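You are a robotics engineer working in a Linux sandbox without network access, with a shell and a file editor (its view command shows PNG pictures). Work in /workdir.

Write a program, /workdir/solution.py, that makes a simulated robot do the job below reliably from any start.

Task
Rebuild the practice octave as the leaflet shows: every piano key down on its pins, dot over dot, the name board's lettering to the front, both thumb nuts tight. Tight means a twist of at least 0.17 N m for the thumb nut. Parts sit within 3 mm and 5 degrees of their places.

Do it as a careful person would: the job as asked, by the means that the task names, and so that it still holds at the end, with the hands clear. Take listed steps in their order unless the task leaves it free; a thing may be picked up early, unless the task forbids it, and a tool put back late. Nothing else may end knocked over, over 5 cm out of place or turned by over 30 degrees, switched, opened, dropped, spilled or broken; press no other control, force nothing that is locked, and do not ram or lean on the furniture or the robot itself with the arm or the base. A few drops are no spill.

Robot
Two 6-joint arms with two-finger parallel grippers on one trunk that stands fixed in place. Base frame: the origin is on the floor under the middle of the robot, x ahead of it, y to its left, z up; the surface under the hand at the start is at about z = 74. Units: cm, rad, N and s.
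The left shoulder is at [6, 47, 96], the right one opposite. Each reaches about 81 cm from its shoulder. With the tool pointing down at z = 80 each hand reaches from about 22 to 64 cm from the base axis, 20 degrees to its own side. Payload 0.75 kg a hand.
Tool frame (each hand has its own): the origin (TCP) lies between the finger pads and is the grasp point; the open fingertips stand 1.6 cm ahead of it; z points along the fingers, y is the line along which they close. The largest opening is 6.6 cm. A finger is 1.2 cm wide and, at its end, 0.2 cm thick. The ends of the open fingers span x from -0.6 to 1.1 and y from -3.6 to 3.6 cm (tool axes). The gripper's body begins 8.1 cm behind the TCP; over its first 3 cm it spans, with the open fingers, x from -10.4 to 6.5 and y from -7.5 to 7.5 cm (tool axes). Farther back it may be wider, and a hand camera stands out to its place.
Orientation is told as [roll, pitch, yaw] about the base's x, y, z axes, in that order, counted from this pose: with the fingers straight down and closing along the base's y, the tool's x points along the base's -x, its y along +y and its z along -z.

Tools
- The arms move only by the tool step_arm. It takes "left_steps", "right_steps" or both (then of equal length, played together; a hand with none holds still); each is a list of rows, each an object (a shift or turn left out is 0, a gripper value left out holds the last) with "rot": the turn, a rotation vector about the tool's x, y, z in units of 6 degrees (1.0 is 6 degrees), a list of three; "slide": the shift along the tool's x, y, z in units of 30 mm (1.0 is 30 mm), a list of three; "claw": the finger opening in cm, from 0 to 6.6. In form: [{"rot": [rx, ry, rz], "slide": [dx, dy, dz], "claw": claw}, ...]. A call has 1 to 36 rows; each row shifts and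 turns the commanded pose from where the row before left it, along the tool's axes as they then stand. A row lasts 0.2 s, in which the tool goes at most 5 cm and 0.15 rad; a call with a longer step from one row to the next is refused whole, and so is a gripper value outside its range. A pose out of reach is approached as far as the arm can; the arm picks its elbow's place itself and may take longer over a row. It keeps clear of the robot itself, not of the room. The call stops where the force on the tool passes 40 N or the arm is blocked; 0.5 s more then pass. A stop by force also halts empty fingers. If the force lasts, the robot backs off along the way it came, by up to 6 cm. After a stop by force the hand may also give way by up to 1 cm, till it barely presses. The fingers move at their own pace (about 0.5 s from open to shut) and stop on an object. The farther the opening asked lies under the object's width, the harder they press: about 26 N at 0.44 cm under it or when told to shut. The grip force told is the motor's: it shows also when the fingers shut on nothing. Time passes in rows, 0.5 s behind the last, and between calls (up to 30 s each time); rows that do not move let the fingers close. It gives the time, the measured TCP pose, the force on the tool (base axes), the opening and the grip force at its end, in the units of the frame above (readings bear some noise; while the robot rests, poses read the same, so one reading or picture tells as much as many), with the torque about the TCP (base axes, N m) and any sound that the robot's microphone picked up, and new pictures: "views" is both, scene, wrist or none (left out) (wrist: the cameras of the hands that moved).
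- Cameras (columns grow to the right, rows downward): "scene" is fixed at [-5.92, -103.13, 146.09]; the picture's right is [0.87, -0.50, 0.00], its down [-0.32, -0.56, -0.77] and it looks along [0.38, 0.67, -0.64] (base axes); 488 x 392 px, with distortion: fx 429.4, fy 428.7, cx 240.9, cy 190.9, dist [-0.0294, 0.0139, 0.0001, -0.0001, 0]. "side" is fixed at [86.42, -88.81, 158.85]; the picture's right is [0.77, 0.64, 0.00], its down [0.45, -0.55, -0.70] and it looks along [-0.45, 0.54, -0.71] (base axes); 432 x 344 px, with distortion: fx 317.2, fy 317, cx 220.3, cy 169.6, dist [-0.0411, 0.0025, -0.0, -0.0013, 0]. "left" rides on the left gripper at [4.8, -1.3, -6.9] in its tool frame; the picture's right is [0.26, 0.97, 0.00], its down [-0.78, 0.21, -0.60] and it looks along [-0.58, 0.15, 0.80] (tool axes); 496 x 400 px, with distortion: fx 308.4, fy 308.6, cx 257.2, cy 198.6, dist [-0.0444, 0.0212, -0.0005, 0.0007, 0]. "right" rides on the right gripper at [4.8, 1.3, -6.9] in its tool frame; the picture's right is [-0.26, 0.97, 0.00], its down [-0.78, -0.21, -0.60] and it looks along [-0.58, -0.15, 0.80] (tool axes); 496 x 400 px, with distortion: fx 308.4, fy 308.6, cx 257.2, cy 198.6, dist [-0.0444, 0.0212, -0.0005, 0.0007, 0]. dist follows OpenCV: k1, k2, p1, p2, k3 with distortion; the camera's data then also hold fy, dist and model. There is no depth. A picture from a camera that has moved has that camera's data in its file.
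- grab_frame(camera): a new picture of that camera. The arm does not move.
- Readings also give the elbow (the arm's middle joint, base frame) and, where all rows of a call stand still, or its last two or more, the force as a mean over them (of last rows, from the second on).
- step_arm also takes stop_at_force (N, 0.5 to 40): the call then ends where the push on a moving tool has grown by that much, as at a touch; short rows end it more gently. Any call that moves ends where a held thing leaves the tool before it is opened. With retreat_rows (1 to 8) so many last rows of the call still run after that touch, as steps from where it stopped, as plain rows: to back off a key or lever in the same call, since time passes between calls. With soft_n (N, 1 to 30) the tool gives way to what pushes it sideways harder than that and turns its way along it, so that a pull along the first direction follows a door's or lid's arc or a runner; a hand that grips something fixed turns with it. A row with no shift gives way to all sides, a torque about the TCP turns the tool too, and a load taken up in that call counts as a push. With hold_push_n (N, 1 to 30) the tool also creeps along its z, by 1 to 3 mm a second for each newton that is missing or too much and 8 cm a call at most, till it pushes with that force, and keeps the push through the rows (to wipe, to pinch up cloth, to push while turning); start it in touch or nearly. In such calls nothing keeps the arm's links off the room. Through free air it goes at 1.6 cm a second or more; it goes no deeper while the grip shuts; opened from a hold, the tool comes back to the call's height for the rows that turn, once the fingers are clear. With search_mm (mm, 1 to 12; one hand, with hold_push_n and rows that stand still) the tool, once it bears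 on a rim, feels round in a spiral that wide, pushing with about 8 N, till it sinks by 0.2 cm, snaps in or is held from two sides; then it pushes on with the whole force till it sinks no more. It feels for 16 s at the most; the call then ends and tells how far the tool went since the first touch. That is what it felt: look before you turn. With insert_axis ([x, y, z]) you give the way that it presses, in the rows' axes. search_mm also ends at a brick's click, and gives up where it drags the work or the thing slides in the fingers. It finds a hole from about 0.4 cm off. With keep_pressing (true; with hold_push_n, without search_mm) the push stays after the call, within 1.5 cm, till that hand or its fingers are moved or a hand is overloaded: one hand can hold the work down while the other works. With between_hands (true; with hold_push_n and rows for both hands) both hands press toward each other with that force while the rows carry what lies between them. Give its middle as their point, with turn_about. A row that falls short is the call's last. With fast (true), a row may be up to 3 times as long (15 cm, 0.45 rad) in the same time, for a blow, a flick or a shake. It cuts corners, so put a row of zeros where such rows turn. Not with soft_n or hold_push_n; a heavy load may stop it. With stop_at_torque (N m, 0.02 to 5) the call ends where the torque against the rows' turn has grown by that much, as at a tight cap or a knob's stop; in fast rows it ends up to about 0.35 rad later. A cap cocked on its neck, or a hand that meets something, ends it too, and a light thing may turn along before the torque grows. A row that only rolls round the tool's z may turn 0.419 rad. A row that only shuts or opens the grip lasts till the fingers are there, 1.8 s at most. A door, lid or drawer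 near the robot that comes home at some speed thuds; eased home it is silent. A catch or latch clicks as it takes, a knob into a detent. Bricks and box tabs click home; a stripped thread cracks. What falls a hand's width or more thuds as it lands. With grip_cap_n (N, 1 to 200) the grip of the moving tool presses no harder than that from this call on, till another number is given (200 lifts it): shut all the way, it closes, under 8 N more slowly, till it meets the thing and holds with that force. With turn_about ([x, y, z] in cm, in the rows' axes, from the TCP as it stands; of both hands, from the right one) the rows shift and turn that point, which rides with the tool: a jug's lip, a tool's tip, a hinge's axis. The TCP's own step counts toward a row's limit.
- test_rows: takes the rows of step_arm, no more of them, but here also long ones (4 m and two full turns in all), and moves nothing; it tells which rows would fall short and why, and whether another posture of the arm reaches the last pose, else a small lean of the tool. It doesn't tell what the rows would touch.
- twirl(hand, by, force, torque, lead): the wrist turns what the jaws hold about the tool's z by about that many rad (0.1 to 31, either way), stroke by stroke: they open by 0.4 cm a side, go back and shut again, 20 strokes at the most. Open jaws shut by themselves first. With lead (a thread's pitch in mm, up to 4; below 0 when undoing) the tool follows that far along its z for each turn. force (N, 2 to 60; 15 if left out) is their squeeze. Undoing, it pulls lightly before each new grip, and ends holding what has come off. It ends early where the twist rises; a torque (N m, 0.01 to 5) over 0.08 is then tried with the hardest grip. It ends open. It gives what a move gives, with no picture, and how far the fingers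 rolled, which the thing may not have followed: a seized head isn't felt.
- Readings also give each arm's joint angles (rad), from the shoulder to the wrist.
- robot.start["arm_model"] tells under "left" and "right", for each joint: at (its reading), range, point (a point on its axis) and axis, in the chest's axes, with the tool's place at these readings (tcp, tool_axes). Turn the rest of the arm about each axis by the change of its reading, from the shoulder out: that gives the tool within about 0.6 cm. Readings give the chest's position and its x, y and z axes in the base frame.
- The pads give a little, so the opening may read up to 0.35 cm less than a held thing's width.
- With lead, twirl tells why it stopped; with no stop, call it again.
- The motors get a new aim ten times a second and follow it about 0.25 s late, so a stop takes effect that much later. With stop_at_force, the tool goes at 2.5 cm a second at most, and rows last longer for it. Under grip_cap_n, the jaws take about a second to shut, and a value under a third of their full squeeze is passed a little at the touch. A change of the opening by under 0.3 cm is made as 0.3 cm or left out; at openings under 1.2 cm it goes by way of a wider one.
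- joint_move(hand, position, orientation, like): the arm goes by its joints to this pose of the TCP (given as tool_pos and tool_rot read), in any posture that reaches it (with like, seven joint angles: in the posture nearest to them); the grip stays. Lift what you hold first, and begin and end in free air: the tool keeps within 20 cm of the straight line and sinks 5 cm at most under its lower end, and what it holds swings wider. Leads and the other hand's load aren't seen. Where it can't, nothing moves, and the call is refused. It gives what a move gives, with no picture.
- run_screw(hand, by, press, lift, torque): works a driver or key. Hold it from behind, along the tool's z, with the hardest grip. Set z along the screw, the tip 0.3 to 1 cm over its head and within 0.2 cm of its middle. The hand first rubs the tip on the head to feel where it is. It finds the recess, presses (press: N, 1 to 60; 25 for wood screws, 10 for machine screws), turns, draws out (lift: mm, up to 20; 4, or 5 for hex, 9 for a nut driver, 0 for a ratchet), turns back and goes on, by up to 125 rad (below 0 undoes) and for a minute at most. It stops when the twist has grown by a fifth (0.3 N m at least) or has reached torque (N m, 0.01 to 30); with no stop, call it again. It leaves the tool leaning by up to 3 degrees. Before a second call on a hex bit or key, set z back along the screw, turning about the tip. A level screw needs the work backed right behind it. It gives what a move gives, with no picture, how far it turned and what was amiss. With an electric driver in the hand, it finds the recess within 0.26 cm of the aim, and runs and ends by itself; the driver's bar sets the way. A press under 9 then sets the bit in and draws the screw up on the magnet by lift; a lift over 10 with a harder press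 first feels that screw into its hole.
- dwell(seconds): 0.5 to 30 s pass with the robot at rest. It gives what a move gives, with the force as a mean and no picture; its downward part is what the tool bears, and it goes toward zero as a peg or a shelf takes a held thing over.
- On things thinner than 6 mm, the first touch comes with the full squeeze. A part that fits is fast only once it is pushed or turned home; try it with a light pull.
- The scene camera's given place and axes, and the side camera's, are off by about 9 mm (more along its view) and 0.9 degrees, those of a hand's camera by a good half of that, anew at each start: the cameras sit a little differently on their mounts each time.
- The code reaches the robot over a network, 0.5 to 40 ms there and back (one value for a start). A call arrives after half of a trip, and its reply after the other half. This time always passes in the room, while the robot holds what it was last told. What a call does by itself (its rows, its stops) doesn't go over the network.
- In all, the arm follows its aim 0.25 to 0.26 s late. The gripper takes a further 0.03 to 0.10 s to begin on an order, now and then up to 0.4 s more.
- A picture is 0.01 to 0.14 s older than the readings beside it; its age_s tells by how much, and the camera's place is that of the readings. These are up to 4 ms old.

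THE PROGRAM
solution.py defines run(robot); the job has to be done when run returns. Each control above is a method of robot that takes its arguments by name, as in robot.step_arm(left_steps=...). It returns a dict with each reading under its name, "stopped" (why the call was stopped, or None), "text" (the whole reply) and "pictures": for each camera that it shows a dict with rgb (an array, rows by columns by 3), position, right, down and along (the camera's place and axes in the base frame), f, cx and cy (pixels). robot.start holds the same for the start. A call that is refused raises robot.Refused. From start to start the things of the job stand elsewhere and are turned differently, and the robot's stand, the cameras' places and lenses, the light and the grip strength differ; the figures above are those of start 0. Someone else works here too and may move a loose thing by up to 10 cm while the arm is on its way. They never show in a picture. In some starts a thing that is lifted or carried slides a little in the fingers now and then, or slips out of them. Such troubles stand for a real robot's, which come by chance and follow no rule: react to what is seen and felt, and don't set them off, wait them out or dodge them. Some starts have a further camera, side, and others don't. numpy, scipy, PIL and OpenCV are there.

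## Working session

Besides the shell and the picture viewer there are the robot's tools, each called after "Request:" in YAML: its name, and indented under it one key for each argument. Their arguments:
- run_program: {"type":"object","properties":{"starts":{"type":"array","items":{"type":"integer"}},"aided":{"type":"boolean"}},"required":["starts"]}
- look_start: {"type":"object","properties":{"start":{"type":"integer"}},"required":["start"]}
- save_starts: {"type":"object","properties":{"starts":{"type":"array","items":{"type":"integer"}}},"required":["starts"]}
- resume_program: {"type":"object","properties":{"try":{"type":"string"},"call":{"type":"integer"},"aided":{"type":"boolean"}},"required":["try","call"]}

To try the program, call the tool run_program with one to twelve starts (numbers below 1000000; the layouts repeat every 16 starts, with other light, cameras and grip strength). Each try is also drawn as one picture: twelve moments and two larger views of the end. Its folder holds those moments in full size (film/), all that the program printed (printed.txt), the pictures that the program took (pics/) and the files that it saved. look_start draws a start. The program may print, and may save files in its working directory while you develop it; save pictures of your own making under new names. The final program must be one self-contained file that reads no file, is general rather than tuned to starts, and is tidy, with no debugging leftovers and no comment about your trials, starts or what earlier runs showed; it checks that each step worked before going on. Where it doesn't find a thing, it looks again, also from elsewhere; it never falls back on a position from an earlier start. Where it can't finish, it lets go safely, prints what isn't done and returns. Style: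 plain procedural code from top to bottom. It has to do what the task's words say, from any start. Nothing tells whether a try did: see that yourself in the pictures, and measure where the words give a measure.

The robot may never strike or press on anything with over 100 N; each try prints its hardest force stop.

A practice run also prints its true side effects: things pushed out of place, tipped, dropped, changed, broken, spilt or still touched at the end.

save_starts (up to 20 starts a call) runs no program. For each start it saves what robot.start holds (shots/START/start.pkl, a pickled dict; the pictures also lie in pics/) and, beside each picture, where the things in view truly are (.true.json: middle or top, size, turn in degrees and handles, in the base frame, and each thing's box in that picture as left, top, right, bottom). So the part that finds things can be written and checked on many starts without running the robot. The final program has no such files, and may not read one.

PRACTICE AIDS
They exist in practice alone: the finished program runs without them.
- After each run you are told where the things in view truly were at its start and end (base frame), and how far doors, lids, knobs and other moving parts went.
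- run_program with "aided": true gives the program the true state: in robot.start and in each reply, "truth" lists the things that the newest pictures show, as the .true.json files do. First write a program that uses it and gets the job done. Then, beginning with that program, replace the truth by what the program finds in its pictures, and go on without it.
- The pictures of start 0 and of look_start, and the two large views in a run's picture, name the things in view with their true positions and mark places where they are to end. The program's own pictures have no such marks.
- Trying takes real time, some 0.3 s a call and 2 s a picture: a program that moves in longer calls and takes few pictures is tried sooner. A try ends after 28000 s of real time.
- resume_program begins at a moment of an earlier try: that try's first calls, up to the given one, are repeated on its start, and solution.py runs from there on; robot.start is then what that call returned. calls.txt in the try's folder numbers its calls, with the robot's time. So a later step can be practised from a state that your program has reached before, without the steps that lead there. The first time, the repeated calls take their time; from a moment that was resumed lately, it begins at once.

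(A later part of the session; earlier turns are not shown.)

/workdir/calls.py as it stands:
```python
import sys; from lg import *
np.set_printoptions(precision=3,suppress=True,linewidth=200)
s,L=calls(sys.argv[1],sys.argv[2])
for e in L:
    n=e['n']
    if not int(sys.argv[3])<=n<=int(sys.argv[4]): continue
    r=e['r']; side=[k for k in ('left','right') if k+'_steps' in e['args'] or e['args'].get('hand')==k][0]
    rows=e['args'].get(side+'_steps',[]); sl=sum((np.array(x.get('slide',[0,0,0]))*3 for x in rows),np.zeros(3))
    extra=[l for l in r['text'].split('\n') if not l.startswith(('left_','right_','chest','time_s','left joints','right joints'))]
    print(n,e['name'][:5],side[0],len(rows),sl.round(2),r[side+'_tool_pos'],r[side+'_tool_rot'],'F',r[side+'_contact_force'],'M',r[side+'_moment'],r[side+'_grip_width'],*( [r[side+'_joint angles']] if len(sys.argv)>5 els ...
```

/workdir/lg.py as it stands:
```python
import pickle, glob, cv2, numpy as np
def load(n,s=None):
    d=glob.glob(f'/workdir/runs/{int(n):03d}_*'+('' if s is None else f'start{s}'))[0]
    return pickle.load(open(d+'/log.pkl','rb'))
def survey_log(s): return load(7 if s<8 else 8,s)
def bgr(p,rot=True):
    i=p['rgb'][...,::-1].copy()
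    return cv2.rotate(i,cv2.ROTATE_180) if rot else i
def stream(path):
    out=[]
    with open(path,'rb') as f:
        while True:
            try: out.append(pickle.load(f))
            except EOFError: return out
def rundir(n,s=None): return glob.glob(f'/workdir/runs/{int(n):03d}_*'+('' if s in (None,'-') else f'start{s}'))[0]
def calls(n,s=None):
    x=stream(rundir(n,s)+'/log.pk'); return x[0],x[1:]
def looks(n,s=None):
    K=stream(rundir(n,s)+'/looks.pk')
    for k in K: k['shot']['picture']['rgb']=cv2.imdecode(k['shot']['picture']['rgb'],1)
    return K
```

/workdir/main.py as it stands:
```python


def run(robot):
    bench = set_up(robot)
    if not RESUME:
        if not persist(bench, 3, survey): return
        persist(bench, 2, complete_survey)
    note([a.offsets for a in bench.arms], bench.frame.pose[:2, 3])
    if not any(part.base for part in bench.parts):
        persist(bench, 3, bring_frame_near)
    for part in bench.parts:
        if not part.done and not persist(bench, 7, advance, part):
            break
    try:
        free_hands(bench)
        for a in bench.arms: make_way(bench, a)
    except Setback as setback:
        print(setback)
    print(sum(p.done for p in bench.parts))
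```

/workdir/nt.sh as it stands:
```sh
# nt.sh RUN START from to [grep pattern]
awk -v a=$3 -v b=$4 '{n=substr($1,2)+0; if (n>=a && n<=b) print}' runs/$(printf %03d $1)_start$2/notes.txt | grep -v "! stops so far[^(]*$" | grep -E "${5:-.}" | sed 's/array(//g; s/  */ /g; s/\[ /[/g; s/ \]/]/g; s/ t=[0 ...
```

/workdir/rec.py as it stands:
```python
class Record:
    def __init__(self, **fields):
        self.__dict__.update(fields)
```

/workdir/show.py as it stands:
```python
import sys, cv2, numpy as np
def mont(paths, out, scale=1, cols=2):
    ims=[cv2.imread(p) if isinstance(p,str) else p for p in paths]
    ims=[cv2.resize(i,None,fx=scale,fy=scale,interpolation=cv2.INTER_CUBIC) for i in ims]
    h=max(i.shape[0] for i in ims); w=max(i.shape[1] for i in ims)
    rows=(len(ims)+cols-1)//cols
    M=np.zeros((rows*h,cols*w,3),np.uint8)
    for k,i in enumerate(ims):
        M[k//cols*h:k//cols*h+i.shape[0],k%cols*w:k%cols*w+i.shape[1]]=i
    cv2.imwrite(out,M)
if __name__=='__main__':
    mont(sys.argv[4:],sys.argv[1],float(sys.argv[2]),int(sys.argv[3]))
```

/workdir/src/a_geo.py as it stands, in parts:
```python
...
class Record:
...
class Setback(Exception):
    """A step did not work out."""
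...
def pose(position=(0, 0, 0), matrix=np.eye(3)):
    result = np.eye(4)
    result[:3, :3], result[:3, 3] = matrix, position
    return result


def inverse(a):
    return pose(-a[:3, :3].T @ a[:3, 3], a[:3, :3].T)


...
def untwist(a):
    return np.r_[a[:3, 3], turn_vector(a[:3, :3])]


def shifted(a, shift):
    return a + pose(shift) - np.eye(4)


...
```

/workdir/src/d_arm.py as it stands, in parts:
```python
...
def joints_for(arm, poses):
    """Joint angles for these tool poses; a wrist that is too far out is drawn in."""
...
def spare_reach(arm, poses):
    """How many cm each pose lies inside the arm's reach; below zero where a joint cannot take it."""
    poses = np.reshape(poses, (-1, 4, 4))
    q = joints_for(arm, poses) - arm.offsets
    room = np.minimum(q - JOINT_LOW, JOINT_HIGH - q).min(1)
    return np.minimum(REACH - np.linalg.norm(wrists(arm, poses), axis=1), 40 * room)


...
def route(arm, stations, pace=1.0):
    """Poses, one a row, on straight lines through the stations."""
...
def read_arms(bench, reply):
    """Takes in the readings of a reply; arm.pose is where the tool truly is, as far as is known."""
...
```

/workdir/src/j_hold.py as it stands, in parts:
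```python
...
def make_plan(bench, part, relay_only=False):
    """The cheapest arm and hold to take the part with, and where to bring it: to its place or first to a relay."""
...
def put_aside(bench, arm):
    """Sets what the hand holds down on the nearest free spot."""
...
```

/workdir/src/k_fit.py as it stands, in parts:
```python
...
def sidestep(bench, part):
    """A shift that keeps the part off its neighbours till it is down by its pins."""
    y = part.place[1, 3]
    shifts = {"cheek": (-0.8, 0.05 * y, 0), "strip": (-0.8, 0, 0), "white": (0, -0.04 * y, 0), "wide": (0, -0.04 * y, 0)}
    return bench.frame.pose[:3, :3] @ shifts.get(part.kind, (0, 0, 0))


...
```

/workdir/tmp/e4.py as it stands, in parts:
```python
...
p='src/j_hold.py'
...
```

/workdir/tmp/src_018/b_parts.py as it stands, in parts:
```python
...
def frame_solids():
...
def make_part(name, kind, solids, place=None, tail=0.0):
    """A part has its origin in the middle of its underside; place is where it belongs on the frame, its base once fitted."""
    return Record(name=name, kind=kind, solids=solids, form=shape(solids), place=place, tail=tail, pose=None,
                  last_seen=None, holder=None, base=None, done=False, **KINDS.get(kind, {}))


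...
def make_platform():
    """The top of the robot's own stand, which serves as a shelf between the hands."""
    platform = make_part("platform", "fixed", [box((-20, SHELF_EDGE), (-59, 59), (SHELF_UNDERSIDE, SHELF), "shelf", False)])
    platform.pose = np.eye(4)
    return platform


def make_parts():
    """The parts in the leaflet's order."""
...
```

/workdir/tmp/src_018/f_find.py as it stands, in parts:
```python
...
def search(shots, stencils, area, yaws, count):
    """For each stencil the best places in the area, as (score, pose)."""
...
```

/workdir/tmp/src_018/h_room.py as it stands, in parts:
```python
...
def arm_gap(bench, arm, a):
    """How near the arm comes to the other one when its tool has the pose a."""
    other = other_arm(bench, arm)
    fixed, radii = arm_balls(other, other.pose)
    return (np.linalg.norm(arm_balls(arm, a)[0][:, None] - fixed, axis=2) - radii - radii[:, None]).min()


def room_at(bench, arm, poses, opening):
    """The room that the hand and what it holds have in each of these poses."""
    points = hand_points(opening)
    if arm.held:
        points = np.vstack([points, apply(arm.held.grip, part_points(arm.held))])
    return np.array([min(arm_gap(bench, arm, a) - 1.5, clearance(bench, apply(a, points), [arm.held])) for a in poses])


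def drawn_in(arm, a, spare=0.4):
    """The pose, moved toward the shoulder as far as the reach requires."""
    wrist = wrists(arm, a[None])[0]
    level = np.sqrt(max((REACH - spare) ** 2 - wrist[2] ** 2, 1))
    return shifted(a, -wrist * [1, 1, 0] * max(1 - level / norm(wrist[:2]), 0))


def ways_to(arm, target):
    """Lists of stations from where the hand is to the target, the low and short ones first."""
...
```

View /workdir/tmp/a.png

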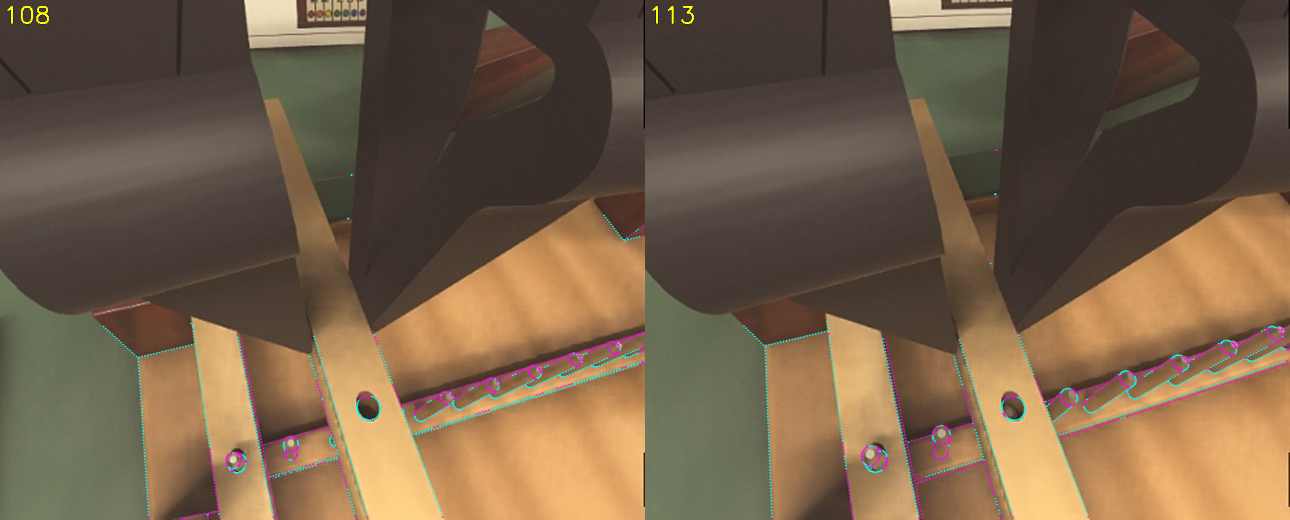

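```bash
cd /workdir; python lk.py 19 35 "[633,634,637,638]" 0.85 4; cp tmp/a.png tmp/b.png; W=140 ./nt.sh 19 36 570 735 "==|hover|down|slip|SETB|GUESS|helper|grip" | head -42
```

```text
[576] helper 0.28 0.07 93.0 0.47 975.0 [-0.255 -0.014 0.135 -0.001 0.035 0.003] [-0.097 0.045 0.193 0.002 -0. 0.001]
[580] hover [-0.088 0.137 2.819 0.003 0.001 -0.001] -0.9
[581] down [-0.083 0.048 1.794 0.001 0.004 0.001] [6.9, -12.0, -0.9]
[582] down [0.094 -0.199 1.184 -0.011 -0.005 0.001] [-2.2, 1.0, 2.3]
[583] down [0.015 -0.305 1.085 -0.013 -0.005 -0.] [-3.1, 6.7, 4.4]
[584] GUESSES 25 0.23 0.26
[585] helper 0.39 0.33 115.0 0.49 858.0 [0.4 -0.043 0.181 -0.002 -0.005 -0.001] [-0.083 0.009 0.132 0.001 0. 0.]
[585] slip [0.059 0.016 -0.242 0.003 0.204 0.]
[585] SETBACK the name board has slid in the hand
[590] set down [0.093 -0.064 -0.014 -0.002 -0.004 -0.003] -0.6
[592] == name board left 0.45 0.15 0 False
[600] gripped 0.89 [-0.068 -0.023 -0.065 0.001 -0.003 -0.002]
[606] helper 0.4 0.37 101.0 0.48 983.0 [-0.326 -0.005 0.158 0.001 0.002 0.] [-0.089 0.023 0.177 0.001 -0. 0.001]
[609] helper 0.39 0.28 94.0 0.49 1021.0 [-0.084 -0.009 0.183 0.001 0.008 0.] [-0.065 0.051 0.192 0.002 -0.002 -0.]
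[609] hover [0.027 -0.004 2.885 0.001 -0.005 -0.] -2.1
[610] down [-0.048 -0.112 1.983 0.001 0.001 -0.003] [-5.0, 8.6, -3.3]
[611] down [0.025 -0.034 0.687 0.003 -0.001 -0.002] [1.8, -0.6, 4.6]
[612] GUESSES 25 0.19 0.2
[613] helper 0.33 0.04 82.0 0.45 963.0 [-0.232 -0.01 0.031 -0.001 0.034 0.003] [-0.061 0.023 0.103 0.001 -0.001 0.]
[620] helper 0.38 0.08 93.0 0.49 1012.0 [-0.168 -0.017 0.157 0.001 0.015 0.] [-0.06 0.016 0.178 0.001 -0.001 0.001]
[621] hover [0.088 -0.025 3.156 -0.002 -0.004 -0.002] 0.3
[622] down [0.049 -0.001 2.017 -0.004 -0.003 0.009] [6.7, -10.9, 2.7]
[623] down [0.124 0.043 1.217 -0.004 -0.003 0.007] [-2.8, 5.2, 5.8]
[625] helper 0.1 0.1 83.0 0.46 951.0 [-0.055 -0.021 0.1 -0.002 0.027 0.001] [-0.07 0.017 0.125 0.001 -0. 0.001]
[625] slip [-1.194 0.009 -0.543 0. 0.123 0.004]
[625] SETBACK the name board has slid in the hand
[633] set down [0.054 -0.024 0.466 0. -0.003 -0.002] 0.2
[635] == name board left 0.45 0.15 0 False
[638] SETBACK the name board is not where it was
[649] == name board left 0.45 0.15 0 False
[655] gripped 0.89 [-0.092 0.097 -0.061 0.003 0.002 0.002]
[661] GUESSES 25 0.38 0.38
[662] helper 0.37 0.35 99.0 0.48 997.0 [-0.31 0.038 0.278 -0.001 0.012 -0.] [-0.099 0.028 0.18 0. -0. 0.]
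[665] helper 0.44 0.29 93.0 0.48 1040.0 [-0.053 -0.034 0.18 -0.001 0.009 0.002] [-0.095 0.075 0.202 0.002 0.001 -0.001]
[667] hover [-0.065 0.073 3.007 0.003 0.003 -0.001] -3.2
[668] down [-0.107 -0.002 2.074 0.002 0. 0.001] [-6.0, 10.0, -2.6]
[669] down [0.005 -0.065 0.586 0.007 -0. 0.] [-7.7, 13.5, -1.8]
[670] down [0.03 -0.103 0.525 0.002 -0.002 0.002] [-7.3, 12.0, -1.7]
[671] GUESSES 25 0.21 0.21
[672] helper 0.25 0.02 72.0 0.45 965.0 [-0.239 -0.013 0.113 0.003 0.003 0.] [-0.079 0.026 0.14 0. 0.001 -0.]
[678] helper 0.39 0.11 90.0 0.47 993.0 [-0.024 -0.017 0.151 0.001 0.024 0.001] [-0.092 0.04 0.198 0. 0.001 0.001]
[681] hover [-0.058 0.036 2.762 0.001 0.001 -0.] -0.2
```

View /workdir/tmp/b.png

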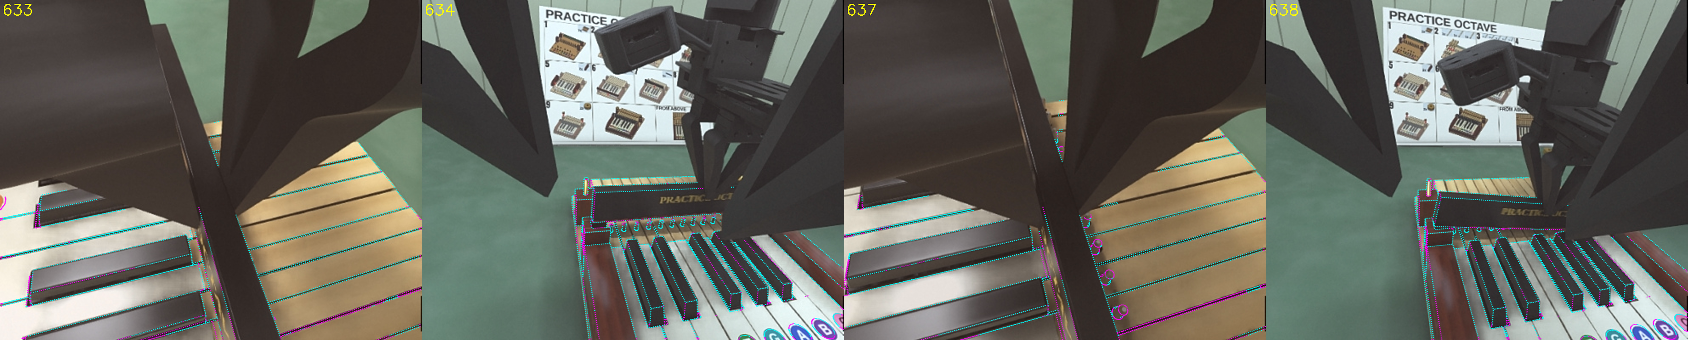

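```bash
cd /workdir; W=130 ./nt.sh 19 39 512 530 "==|hover|down|slip|SETB|helper"; echo; W=130 ./nt.sh 19 37 650 675 "==|hover|down|slip|SETB|helper|thread|!" | head -14; W=130 ./nt.sh 19 38 0 900 "SETB"; python - <<'EOF'
import re,collections
from lg import *
st=collections.defaultdict(list)
for s in range(32,40):
    cur=None
    for l in open(f'runs/019_start{s}/notes.txt'):
        m=re.search(r'== (\w+) (\w+)?',l)
        if m: cur=(m.group(1) if m.group(2)!='key' else 'black' if m.group(1)=='black' else 'white'); n=0
        if ' hover ' in l: n+=1
        if (' checked ' in l or ' turned ' in l or 'slid' in l or 'go in' in l) and cur and n: st[cur].append(n if 'SETB' not in l else -n); n=0
for k,v in st.items(): print(k,collections.Counter(v))
s,L=calls(19,36)
seen={}
for e in L:
    for o in e['r'].get('truth') or []: seen.setdefault(o['name'],o)
for k,o in seen.items():
    if 'dot' not in k or 'red' in k: print(k,o.get('size'))
EOF
```

```text
[522] helper 0.15 0.13 103.0 0.55 892.0 [-0.217 0.012 0.142 -0. -0.024 0.003] [0.15 -0.04 0.197 0. -0.003 -0.003]
[522] slip [-0.449 -0.071 0.008 -0.02 -0.153 0.027]
[522] SETBACK the front strip has slid in the hand
[530] set down [0.091 -0.111 0.2 -0.004 -0.003 -0.003] -0.1

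[650] SETBACK the hand met something
[657] SETBACK the hand met something
[663] SETBACK the hand met something
[669] SETBACK the hand met something
[448] SETBACK there is no free way for the hand
white Counter({1: 57})
black Counter({1: 30})
cheek Counter({1: 12})
front Counter({1: 4, 2: 2})
name Counter({1: 3, -2: 3, -1: 2})
rail Counter({1: 3})
thumb Counter({1: 5, 2: 1})
red dot piano key [2.2, 26.0, 1.8]
black piano key [1.2, 21.3, 3.0]
cheek block [2.4, 12.0, 4.4]
front strip [23.9, 1.1, 2.2]
name board [22.3, 1.0, 3.4]
```

```bash
cd /workdir; W=130 ./nt.sh 19 39 500 521 "==|hover|down|slip|SETB|helper|thread"; echo; W=140 ./nt.sh 19 37 612 645 "==|hover|down|slip|SETB|helper|thread|!|grip" | head -16; W=130 ./nt.sh 19 38 440 460 "==|SETB|grip|set down"; python calls.py 19 37 636 640 | cut -c1-120
```

```text
[501] hover [-0.013 -0.018 1.523 0.002 -0.002 0.001] -1.4
[502] down [0.093 0.024 0.531 0. -0.002 0.001] [2.8, 1.0, -0.1]
[503] down [0.073 0.006 0.109 -0.001 0.001 0.003] [-2.1, -0.7, -1.4]
[504] threaded [0.074 -0.046 0.107 -0.005 0.008 0.002] [-3.0, -1.8, -1.6]
[508] == front strip left 0.9 0.3 0 False

[616] == name board left 5.04 0 -0.45 True
[625] gripped 0.89 [-0.089 0.192 -0.253 0.004 0.007 -0.002]
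[631] SETBACK the hand met something
[638] SETBACK the hand met something
[643] SETBACK the hand met something
[446] gripped 2.36 [0.017 0.132 0.085 0.001 0. -0.001]
[448] SETBACK there is no free way for the hand
[454] set down [-0.043 0.103 0.053 0.006 -0.002 0.001] 0.0
[456] == cheek block left 0.0 0 0 False
636 step_ l 4 [0.03 0.25 0.42] [36.68, 3.22, 78.16] [-0.244, 0.057, 0.054] F [-4.4, 5.1, 3.4] M [-0.16, 0.07, 0.02] 0.89
637 step_ l 4 [0.07 0.29 0.4 ] [36.7, 3.21, 78.16] [-0.246, 0.057, 0.054] F [-8.8, 10.5, 7.8] M [-0.19, -0.26, 0.15] 0.8
638 step_ l 4 [ 0.02  0.02 -0.02] [36.7, 3.19, 78.15] [-0.246, 0.057, 0.054] F [-5.6, 5.0, 8.1] M [-0.03, -0.13, 0.0] 0.
639 step_ l 7 [ 0.33 -1.91 -6.38] [36.45, 3.42, 83.33] [-0.237, 0.068, 0.049] F [-0.6, 0.9, -1.5] M [0.07, 0.06, -0.01] 
640 step_ l 5 [-0.35  0.84  3.42] [36.64, 3.48, 79.96] [-0.232, 0.066, 0.054] F [-2.7, 2.8, -2.0] M [-0.18, -0.15, 0.08]
```

```bash
cd /workdir; W=150 ./nt.sh 19 37 617 632; W=150 ./nt.sh 19 39 508 521 | cut -c1-140; python lk.py 19 37 "[619,623,627,629]" 0.8 4
```

```text
[619] sight name board left 0.54 0.56 155.0 [0.104 0.102 -0. -0. 0. 0.002] [-0.054 0.056 -0.138 -0.001 -0.001 0.]
[622] sight name board left 0.5 0.48 178.0 [0.128 0.136 -0. 0. 0. 0.] [-0.078 0.08 -0.19 -0.001 -0.003 -0.001]
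[625] gripped 0.89 [-0.089 0.192 -0.253 0.004 0.007 -0.002]
[627] GUESSES 7 0.1 0.57
[627] inspect 0.63 0.0 87.0 0.0 0.0 [-0. 0.256 0.106 0.216 -0.012 0.003] [0. 0. 0. 0. 0. 0.]
[629] inspect 0.49 0.0 87.0 0.23 114.0 [0. 0.004 -0.078 -0. -0.003 -0.001] [-0.045 0.088 -0.072 0.001 0. -0.003]
[631] SETBACK the hand met something
[631] checkpoint
[508] checked 0.37 0.37 110.0 [0.009 0.012 -0.085 0.004 -0.011 -0.002] [-0.149 -0.022] [24.076 -15.849 74.001 -0. 0. 0.002] [0.056 -0.195 0.
[508] checkpoint
[508] == front strip left 0.9 0.3 0 False
[511] sight front strip left 0.44 0.45 161.0 [0.106 0.021 0. 0. 0. -0.006] [0.132 0.024 0.14 -0. -0. -0.]
[513] sight front strip left 0.32 0.0 211.0 [0.247 -0.013 0. 0. 0. 0.003] [0.003 -0.139 0.411 0.001 -0. -0.]
[516] gripped 0.97 [0.044 -0.059 0.113 -0.005 -0.003 -0.004]
[518] GUESSES 5 0.44 0.47
[518] inspect 0.53 0.0 109.0 0.0 0.0 [-0.626 0.013 -0.23 -0.008 0.17 -0.032] [0.129 0.042 0.101 -0. -0. 0.001]
[521] inspect 0.51 0.0 109.0 0.35 1062.0 [0. -0.012 -0.047 -0.002 0.002 -0.003] [-0.127 -0.306 -0.088 0.001 -0.005 0.001]
```

View /workdir/tmp/a.png

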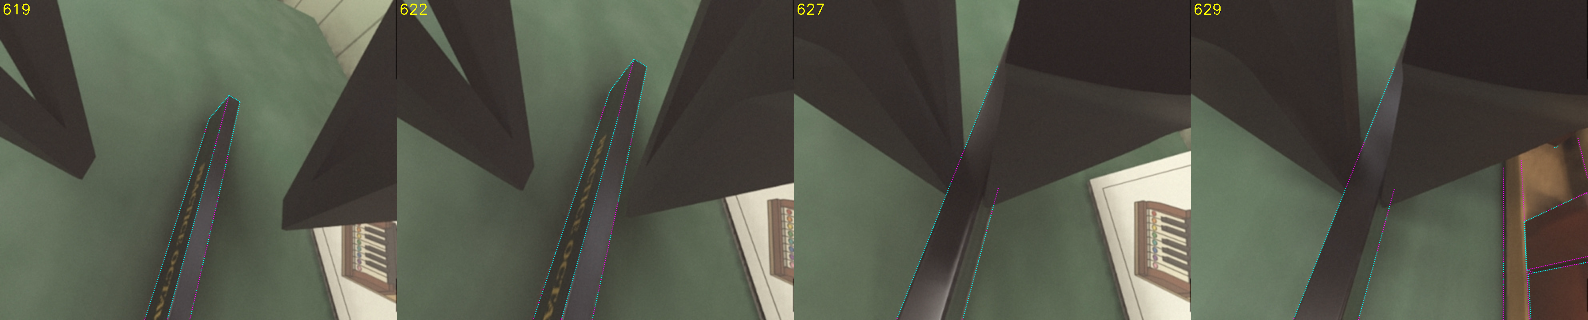

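```bash
cd /workdir; W=140 ./nt.sh 19 35 150 185 | grep -v "sight\|checkp"; python - <<'EOF'
from lg import *
np.set_printoptions(precision=2,suppress=True)
s,L=calls(19,35)
for e in L:
    if 156<=e['n']<=170:
        for o in e['r'].get('truth') or []:
            if 'green' in o['name']: print(e['n'],np.array(o['centre'])-e['r']['left_tool_pos'],np.array(o['centre'])-e['r']['right_tool_pos'],o['tilt'])
EOF
cat > st.py <<'EOF'
# bench from a checkpoint: load_state(run,start,n)
from dev import *
import dev, lg
def load_state(run,start,n):
    state=pickle.load(open(f'{lg.rundir(run,start)}/state_{n}.pkl','rb')); s,L=lg.calls(run,start)
    bench=Record(robot=None,arms=[Record(**a,held=None) for a in state['arms']],parts=make_parts(),frame=make_part("frame","fixed",frame_solids()),platform=make_platform(),backdrop=state['backdrop'].astype(float),doubt=None,least_match=.15,upset=False,home=state['home'])
    bench.things=[bench.frame,bench.platform,*bench.parts]
    for t,d in zip(bench.things,state['things']):
        d.pop('place'); t.base=bench.frame if d.pop('fitted') else None; vars(t).update(d)
    for a,k in zip(bench.arms,state['held']):
        if k is not None: a.held=bench.things[k]; a.held.holder=a
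    read_arms(bench,[e for e in L if e['n']==n][0]['r']); return bench
EOF
python - <<'EOF'
from st import *
def tr(bench,arm,target,claw=None):
    print('from',untwist(arm.pose)[:3],'to',target[:3,3],room_at(bench,arm,[arm.pose,target],arm.opening),spare_reach(arm,[arm.pose,target]))
    for n,st in enumerate(ways_to(arm,target)):
        if n>6: break
        path=route(arm,[arm.pose,*st],.5); print(n,spare_reach(arm,path).min().round(2),room_at(bench,arm,path,arm.opening).min().round(2),min(arm_gap(bench,arm,a) for a in path).round(1))
    raise Setback('x')
dev.travel=tr
b=load_state(19,35,639)
try: put_aside(b,[a for a in b.arms if a.held][0])
except Setback: pass
b=load_state(19,38,448); arm=[a for a in b.arms if a.held][0]; p=arm.held
try: tr(b,arm,drawn_in(arm,shifted(b.frame.pose@p.place,Z*(p.clear+.4)+sidestep(b,p))@inverse(p.grip)))
except Setback: pass
EOF
```

```text
[153] checked 0.63 0.62 267.0 [0.034 0.053 0.036 -0.003 -0.003 0.] [-0.01 0.081] [25.016 -16.731 74. -0. 0. -0.01] [-0.129 -0.089 -0.068 -0.
[153] == green key right 0.93 -0.3 0 False
[162] gripped 1.14 [0.188 0.246 0.794 0.011 -0.005 -0.004]
[164] inspect 0.59 0.54 115.0 0.32 269.0 [-0.005 -0.057 -0.077 -0.005 0.017 -0.002] [0.104 -0.166 -0.093 0.002 -0.003 -0.001]
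[166] inspect 0.47 0.48 90.0 0.53 605.0 [0.015 0.001 -0.027 -0.001 -0.001 -0.001] [-0.091 -0.032 -0.033 0.001 0.006 0.002]
[166] slip [0.418 -0.054 0.886 0.007 0.021 0.001]
[166] SETBACK the green key has slid in the hand
[169] inspect 0.62 0.55 116.0 0.23 154.0 [0.003 -0.007 -0.002 -0.004 0. -0.] [0.006 -0.102 -0.158 0.004 -0. 0.006]
[171] set down [-0.129 -0.017 -0.009 -0.001 -0. 0.005] -0.9
[173] == green key right 0.0 0 0 False
[179] gripped 1.14 [0.048 0.085 0.189 0. -0.004 0.004]
[181] inspect 0.67 0.52 121.0 0.32 185.0 [0.123 -0.008 -0.026 0.006 -0.009 -0.004] [-0.2 -0.056 0.015 0.004 0.008 0.004]
[183] inspect 0.54 0.48 95.0 0.46 555.0 [0.012 -0.007 -0.057 0.002 0.002 -0.001] [-0.104 -0.041 0.01 0. 0.005 0.001]
156 [ 11.17 -51.11 -24.25] [-3.9  -0.86 -3.77] 0
157 [ 11.17 -51.11 -24.25] [-3.74 -0.98 -4.  ] 0
158 [ 11.17 -51.11 -24.25] [-3.61 -0.49 -2.83] 0
159 [ 11.17 -51.11 -24.25] [-3.6  -0.58 -3.16] 0
160 [ 11.17 -51.11 -24.25] [-3.67 -0.71 -3.2 ] 0
161 [ 11.17 -51.11 -24.25] [-4.44 -0.86 -1.85] 0
162 [ 11.17 -50.81 -24.25] [-4.52 -0.7  -2.4 ] 1
163 [ 11.17 -50.81 -19.15] [-4.53 -0.72 -2.33] 1
164 [ 11.17 -50.81 -19.15] [-4.53 -0.73 -2.35] 1
165 [  8.07 -67.91 -15.85] [-4.57 -0.92 -2.5 ] 2
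166 [  8.07 -67.91 -15.85] [-4.57 -0.91 -2.5 ] 2
167 [  8.07 -67.81  -9.85] [-4.64 -0.83 -2.48] 2
168 [  5.97 -52.11 -21.45] [-4.53 -0.87 -2.43] 2
169 [  5.87 -52.11 -21.45] [-4.61 -0.85 -2.43] 2
170 [  5.87 -52.41 -23.65] [-4.52 -0.87 -2.48] 2
from [ 38.389 -16.934  89.608] to [38.856  2.942 80.625] [ 2.985 -5.926] [14.234  2.202]
0 2.2 -6.65 -5.1
1 1.85 -7.83 -6.3
2 1.38 -7.93 -6.4
3 0.76 -7.94 -6.4
4 0.4 -7.94 -6.4
5 0.4 -7.93 -6.4
6 0.4 -8.15 -6.6
from [ 61.871 -10.921  84.007] to [29.266 -5.162 86.472] [3.   0.98] [ 0.578 14.388]
0 0.89 -0.62 42.7
1 0.89 -0.62 42.7
2 0.4 0.49 42.5
3 0.4 0.98 41.8
4 0.4 0.98 41.2
5 0.4 0.98 41.5
6 0.4 0.98 40.8
```

```bash
cd /workdir; W=140 ./nt.sh 19 38 432 448 | grep -v "checkp\|checked"; python - <<'EOF'
from st import *
def tr(bench,arm,target,claw=None):
    print('from',untwist(arm.pose),'to',untwist(target),room_at(bench,arm,[arm.pose,target],arm.opening),spare_reach(arm,[arm.pose,target]))
    for n,st in enumerate(ways_to(arm,target)):
        if n>6: break
        path=route(arm,[arm.pose,*st],.5); print(n,spare_reach(arm,path).min().round(2),room_at(bench,arm,path,arm.opening).min().round(2),joints_for(arm,path)[spare_reach(arm,path).argmin()])
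import glob
ns=sorted(int(f.split('_')[-1][:-4]) for f in glob.glob('runs/019_start38/state_*')); n=max(k for k in ns if k<446)
b=load_state(19,38,n); p=[p for p in b.parts if not p.done][0]; pl=make_plan(b,p); print(pl.relay is not None and untwist(pl.relay), pl.arm.side, p.place[:3,3])
b=load_state(19,38,448); arm=[a for a in b.arms if a.held][0]; p=arm.held
if pl.relay is not None: tr(b,arm,shifted(pl.relay,Z*3)@inverse(p.grip))
EOF
```

```text
[432] down [0.024 0.038 2.475 0.004 -0.002 0.003] [-1.6, -1.6, -1.2]
[433] down [-0.112 0.038 1.169 -0.003 0.001 0.002] [2.2, 2.7, -2.2]
[434] inspect 0.58 0.56 122.0 0.47 628.0 [0.01 -0.005 -0.033 -0. -0.002 -0.] [0.015 -0.032 0.061 0.001 -0.002 0.]
[434] threaded [-0.099 0.038 1.143 -0.001 -0.001 0.] [0.8, 0.9, -1.7]
[438] == cheek block right 4.66 0.3 0.3 True
[440] sight cheek block right 0.54 0.55 117.0 [0.086 0.029 -0. -0. -0. 0.001] [-0.056 0.017 -0.059 -0. -0.001 0.]
[442] sight cheek block right 0.55 0.55 154.0 [0.082 -0.006 -0. 0. -0. 0.001] [0.007 0.024 -0.089 -0. -0.002 -0.001]
[446] gripped 2.36 [0.017 0.132 0.085 0.001 0. -0.001]
[448] inspect 0.6 0.57 136.0 0.14 6.0 [-0.124 0.017 0.482 -0.002 0.03 -0.016] [0.017 -0.003 0.014 0. 0. -0.]
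[448] SETBACK there is no free way for the hand
[42.     6.    74.     0.     0.     2.618] right [ 6.   10.74  1.7 ]
from [ 61.871 -10.921  84.007  -1.752  -2.438  -0.643] to [42.581  5.705 81.072 -0.707 -2.728 -0.116] [3. 3.] [ 0.578 -4.828]
0 -4.83 2.3 [0.865 1.294 0.234 0.326 1.677 1.397]
1 -4.83 0.4 [0.865 1.294 0.234 0.326 1.677 1.397]
2 -4.83 1.33 [0.865 1.294 0.234 0.326 1.677 1.397]
3 -4.83 3.0 [0.865 1.294 0.234 0.326 1.677 1.397]
4 -4.83 3.0 [0.865 1.294 0.234 0.326 1.677 1.397]
5 -4.83 3.0 [0.865 1.294 0.234 0.326 1.677 1.397]
6 -4.83 3.0 [0.865 1.294 0.234 0.326 1.677 1.397]
```

```bash
cd /workdir && ls && wc -l src/*.py main.py shim.py
```

```text
__pycache__
build.sh
bundle.py
calls.py
chk.py
dev.py
ed.py
ex_cal.py
ex_lib.py
ex_nut.py
fit_finger.py
fit_frame.py
fit_frame2.py
fit_frame3.py
fit_kin.py
fit_kin2.py
fit_parts.py
fit_parts2.py
fit_sag.py
fit_sag2.py
fit_sag3.py
fit_sag4.py
fit_sag5.py
fit_sag6.py
lg.py
lk.py
main.py
mk.sh
mock.py
models_dev.py
nt.sh
ortho.py
pics
rec.py
runs
shim.py
shots
show.py
solution.py
src
st.py
start0
sysid.py
sysid2.py
t_col.py
t_col2.py
t_dbg.py
t_ff.py
t_find.py
t_fric.py
t_letter.py
t_loc.py
t_mount.py
t_nut.py
t_parts.py
t_plan.py
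t_search.py
t_view.py
t_z.py
t_zoom.py
tmp
tp.sh
tr.py
   130 src/a_geo.py
    19 src/b_fing.py
   133 src/b_parts.py
   142 src/c_vis.py
   191 src/d_arm.py
   135 src/e_fit.py
   117 src/f_find.py
   167 src/g_survey.py
   185 src/h_room.py
   151 src/i_start.py
   345 src/j_hold.py
   266 src/k_fit.py
    19 main.py
    68 shim.py
  2068 total
```

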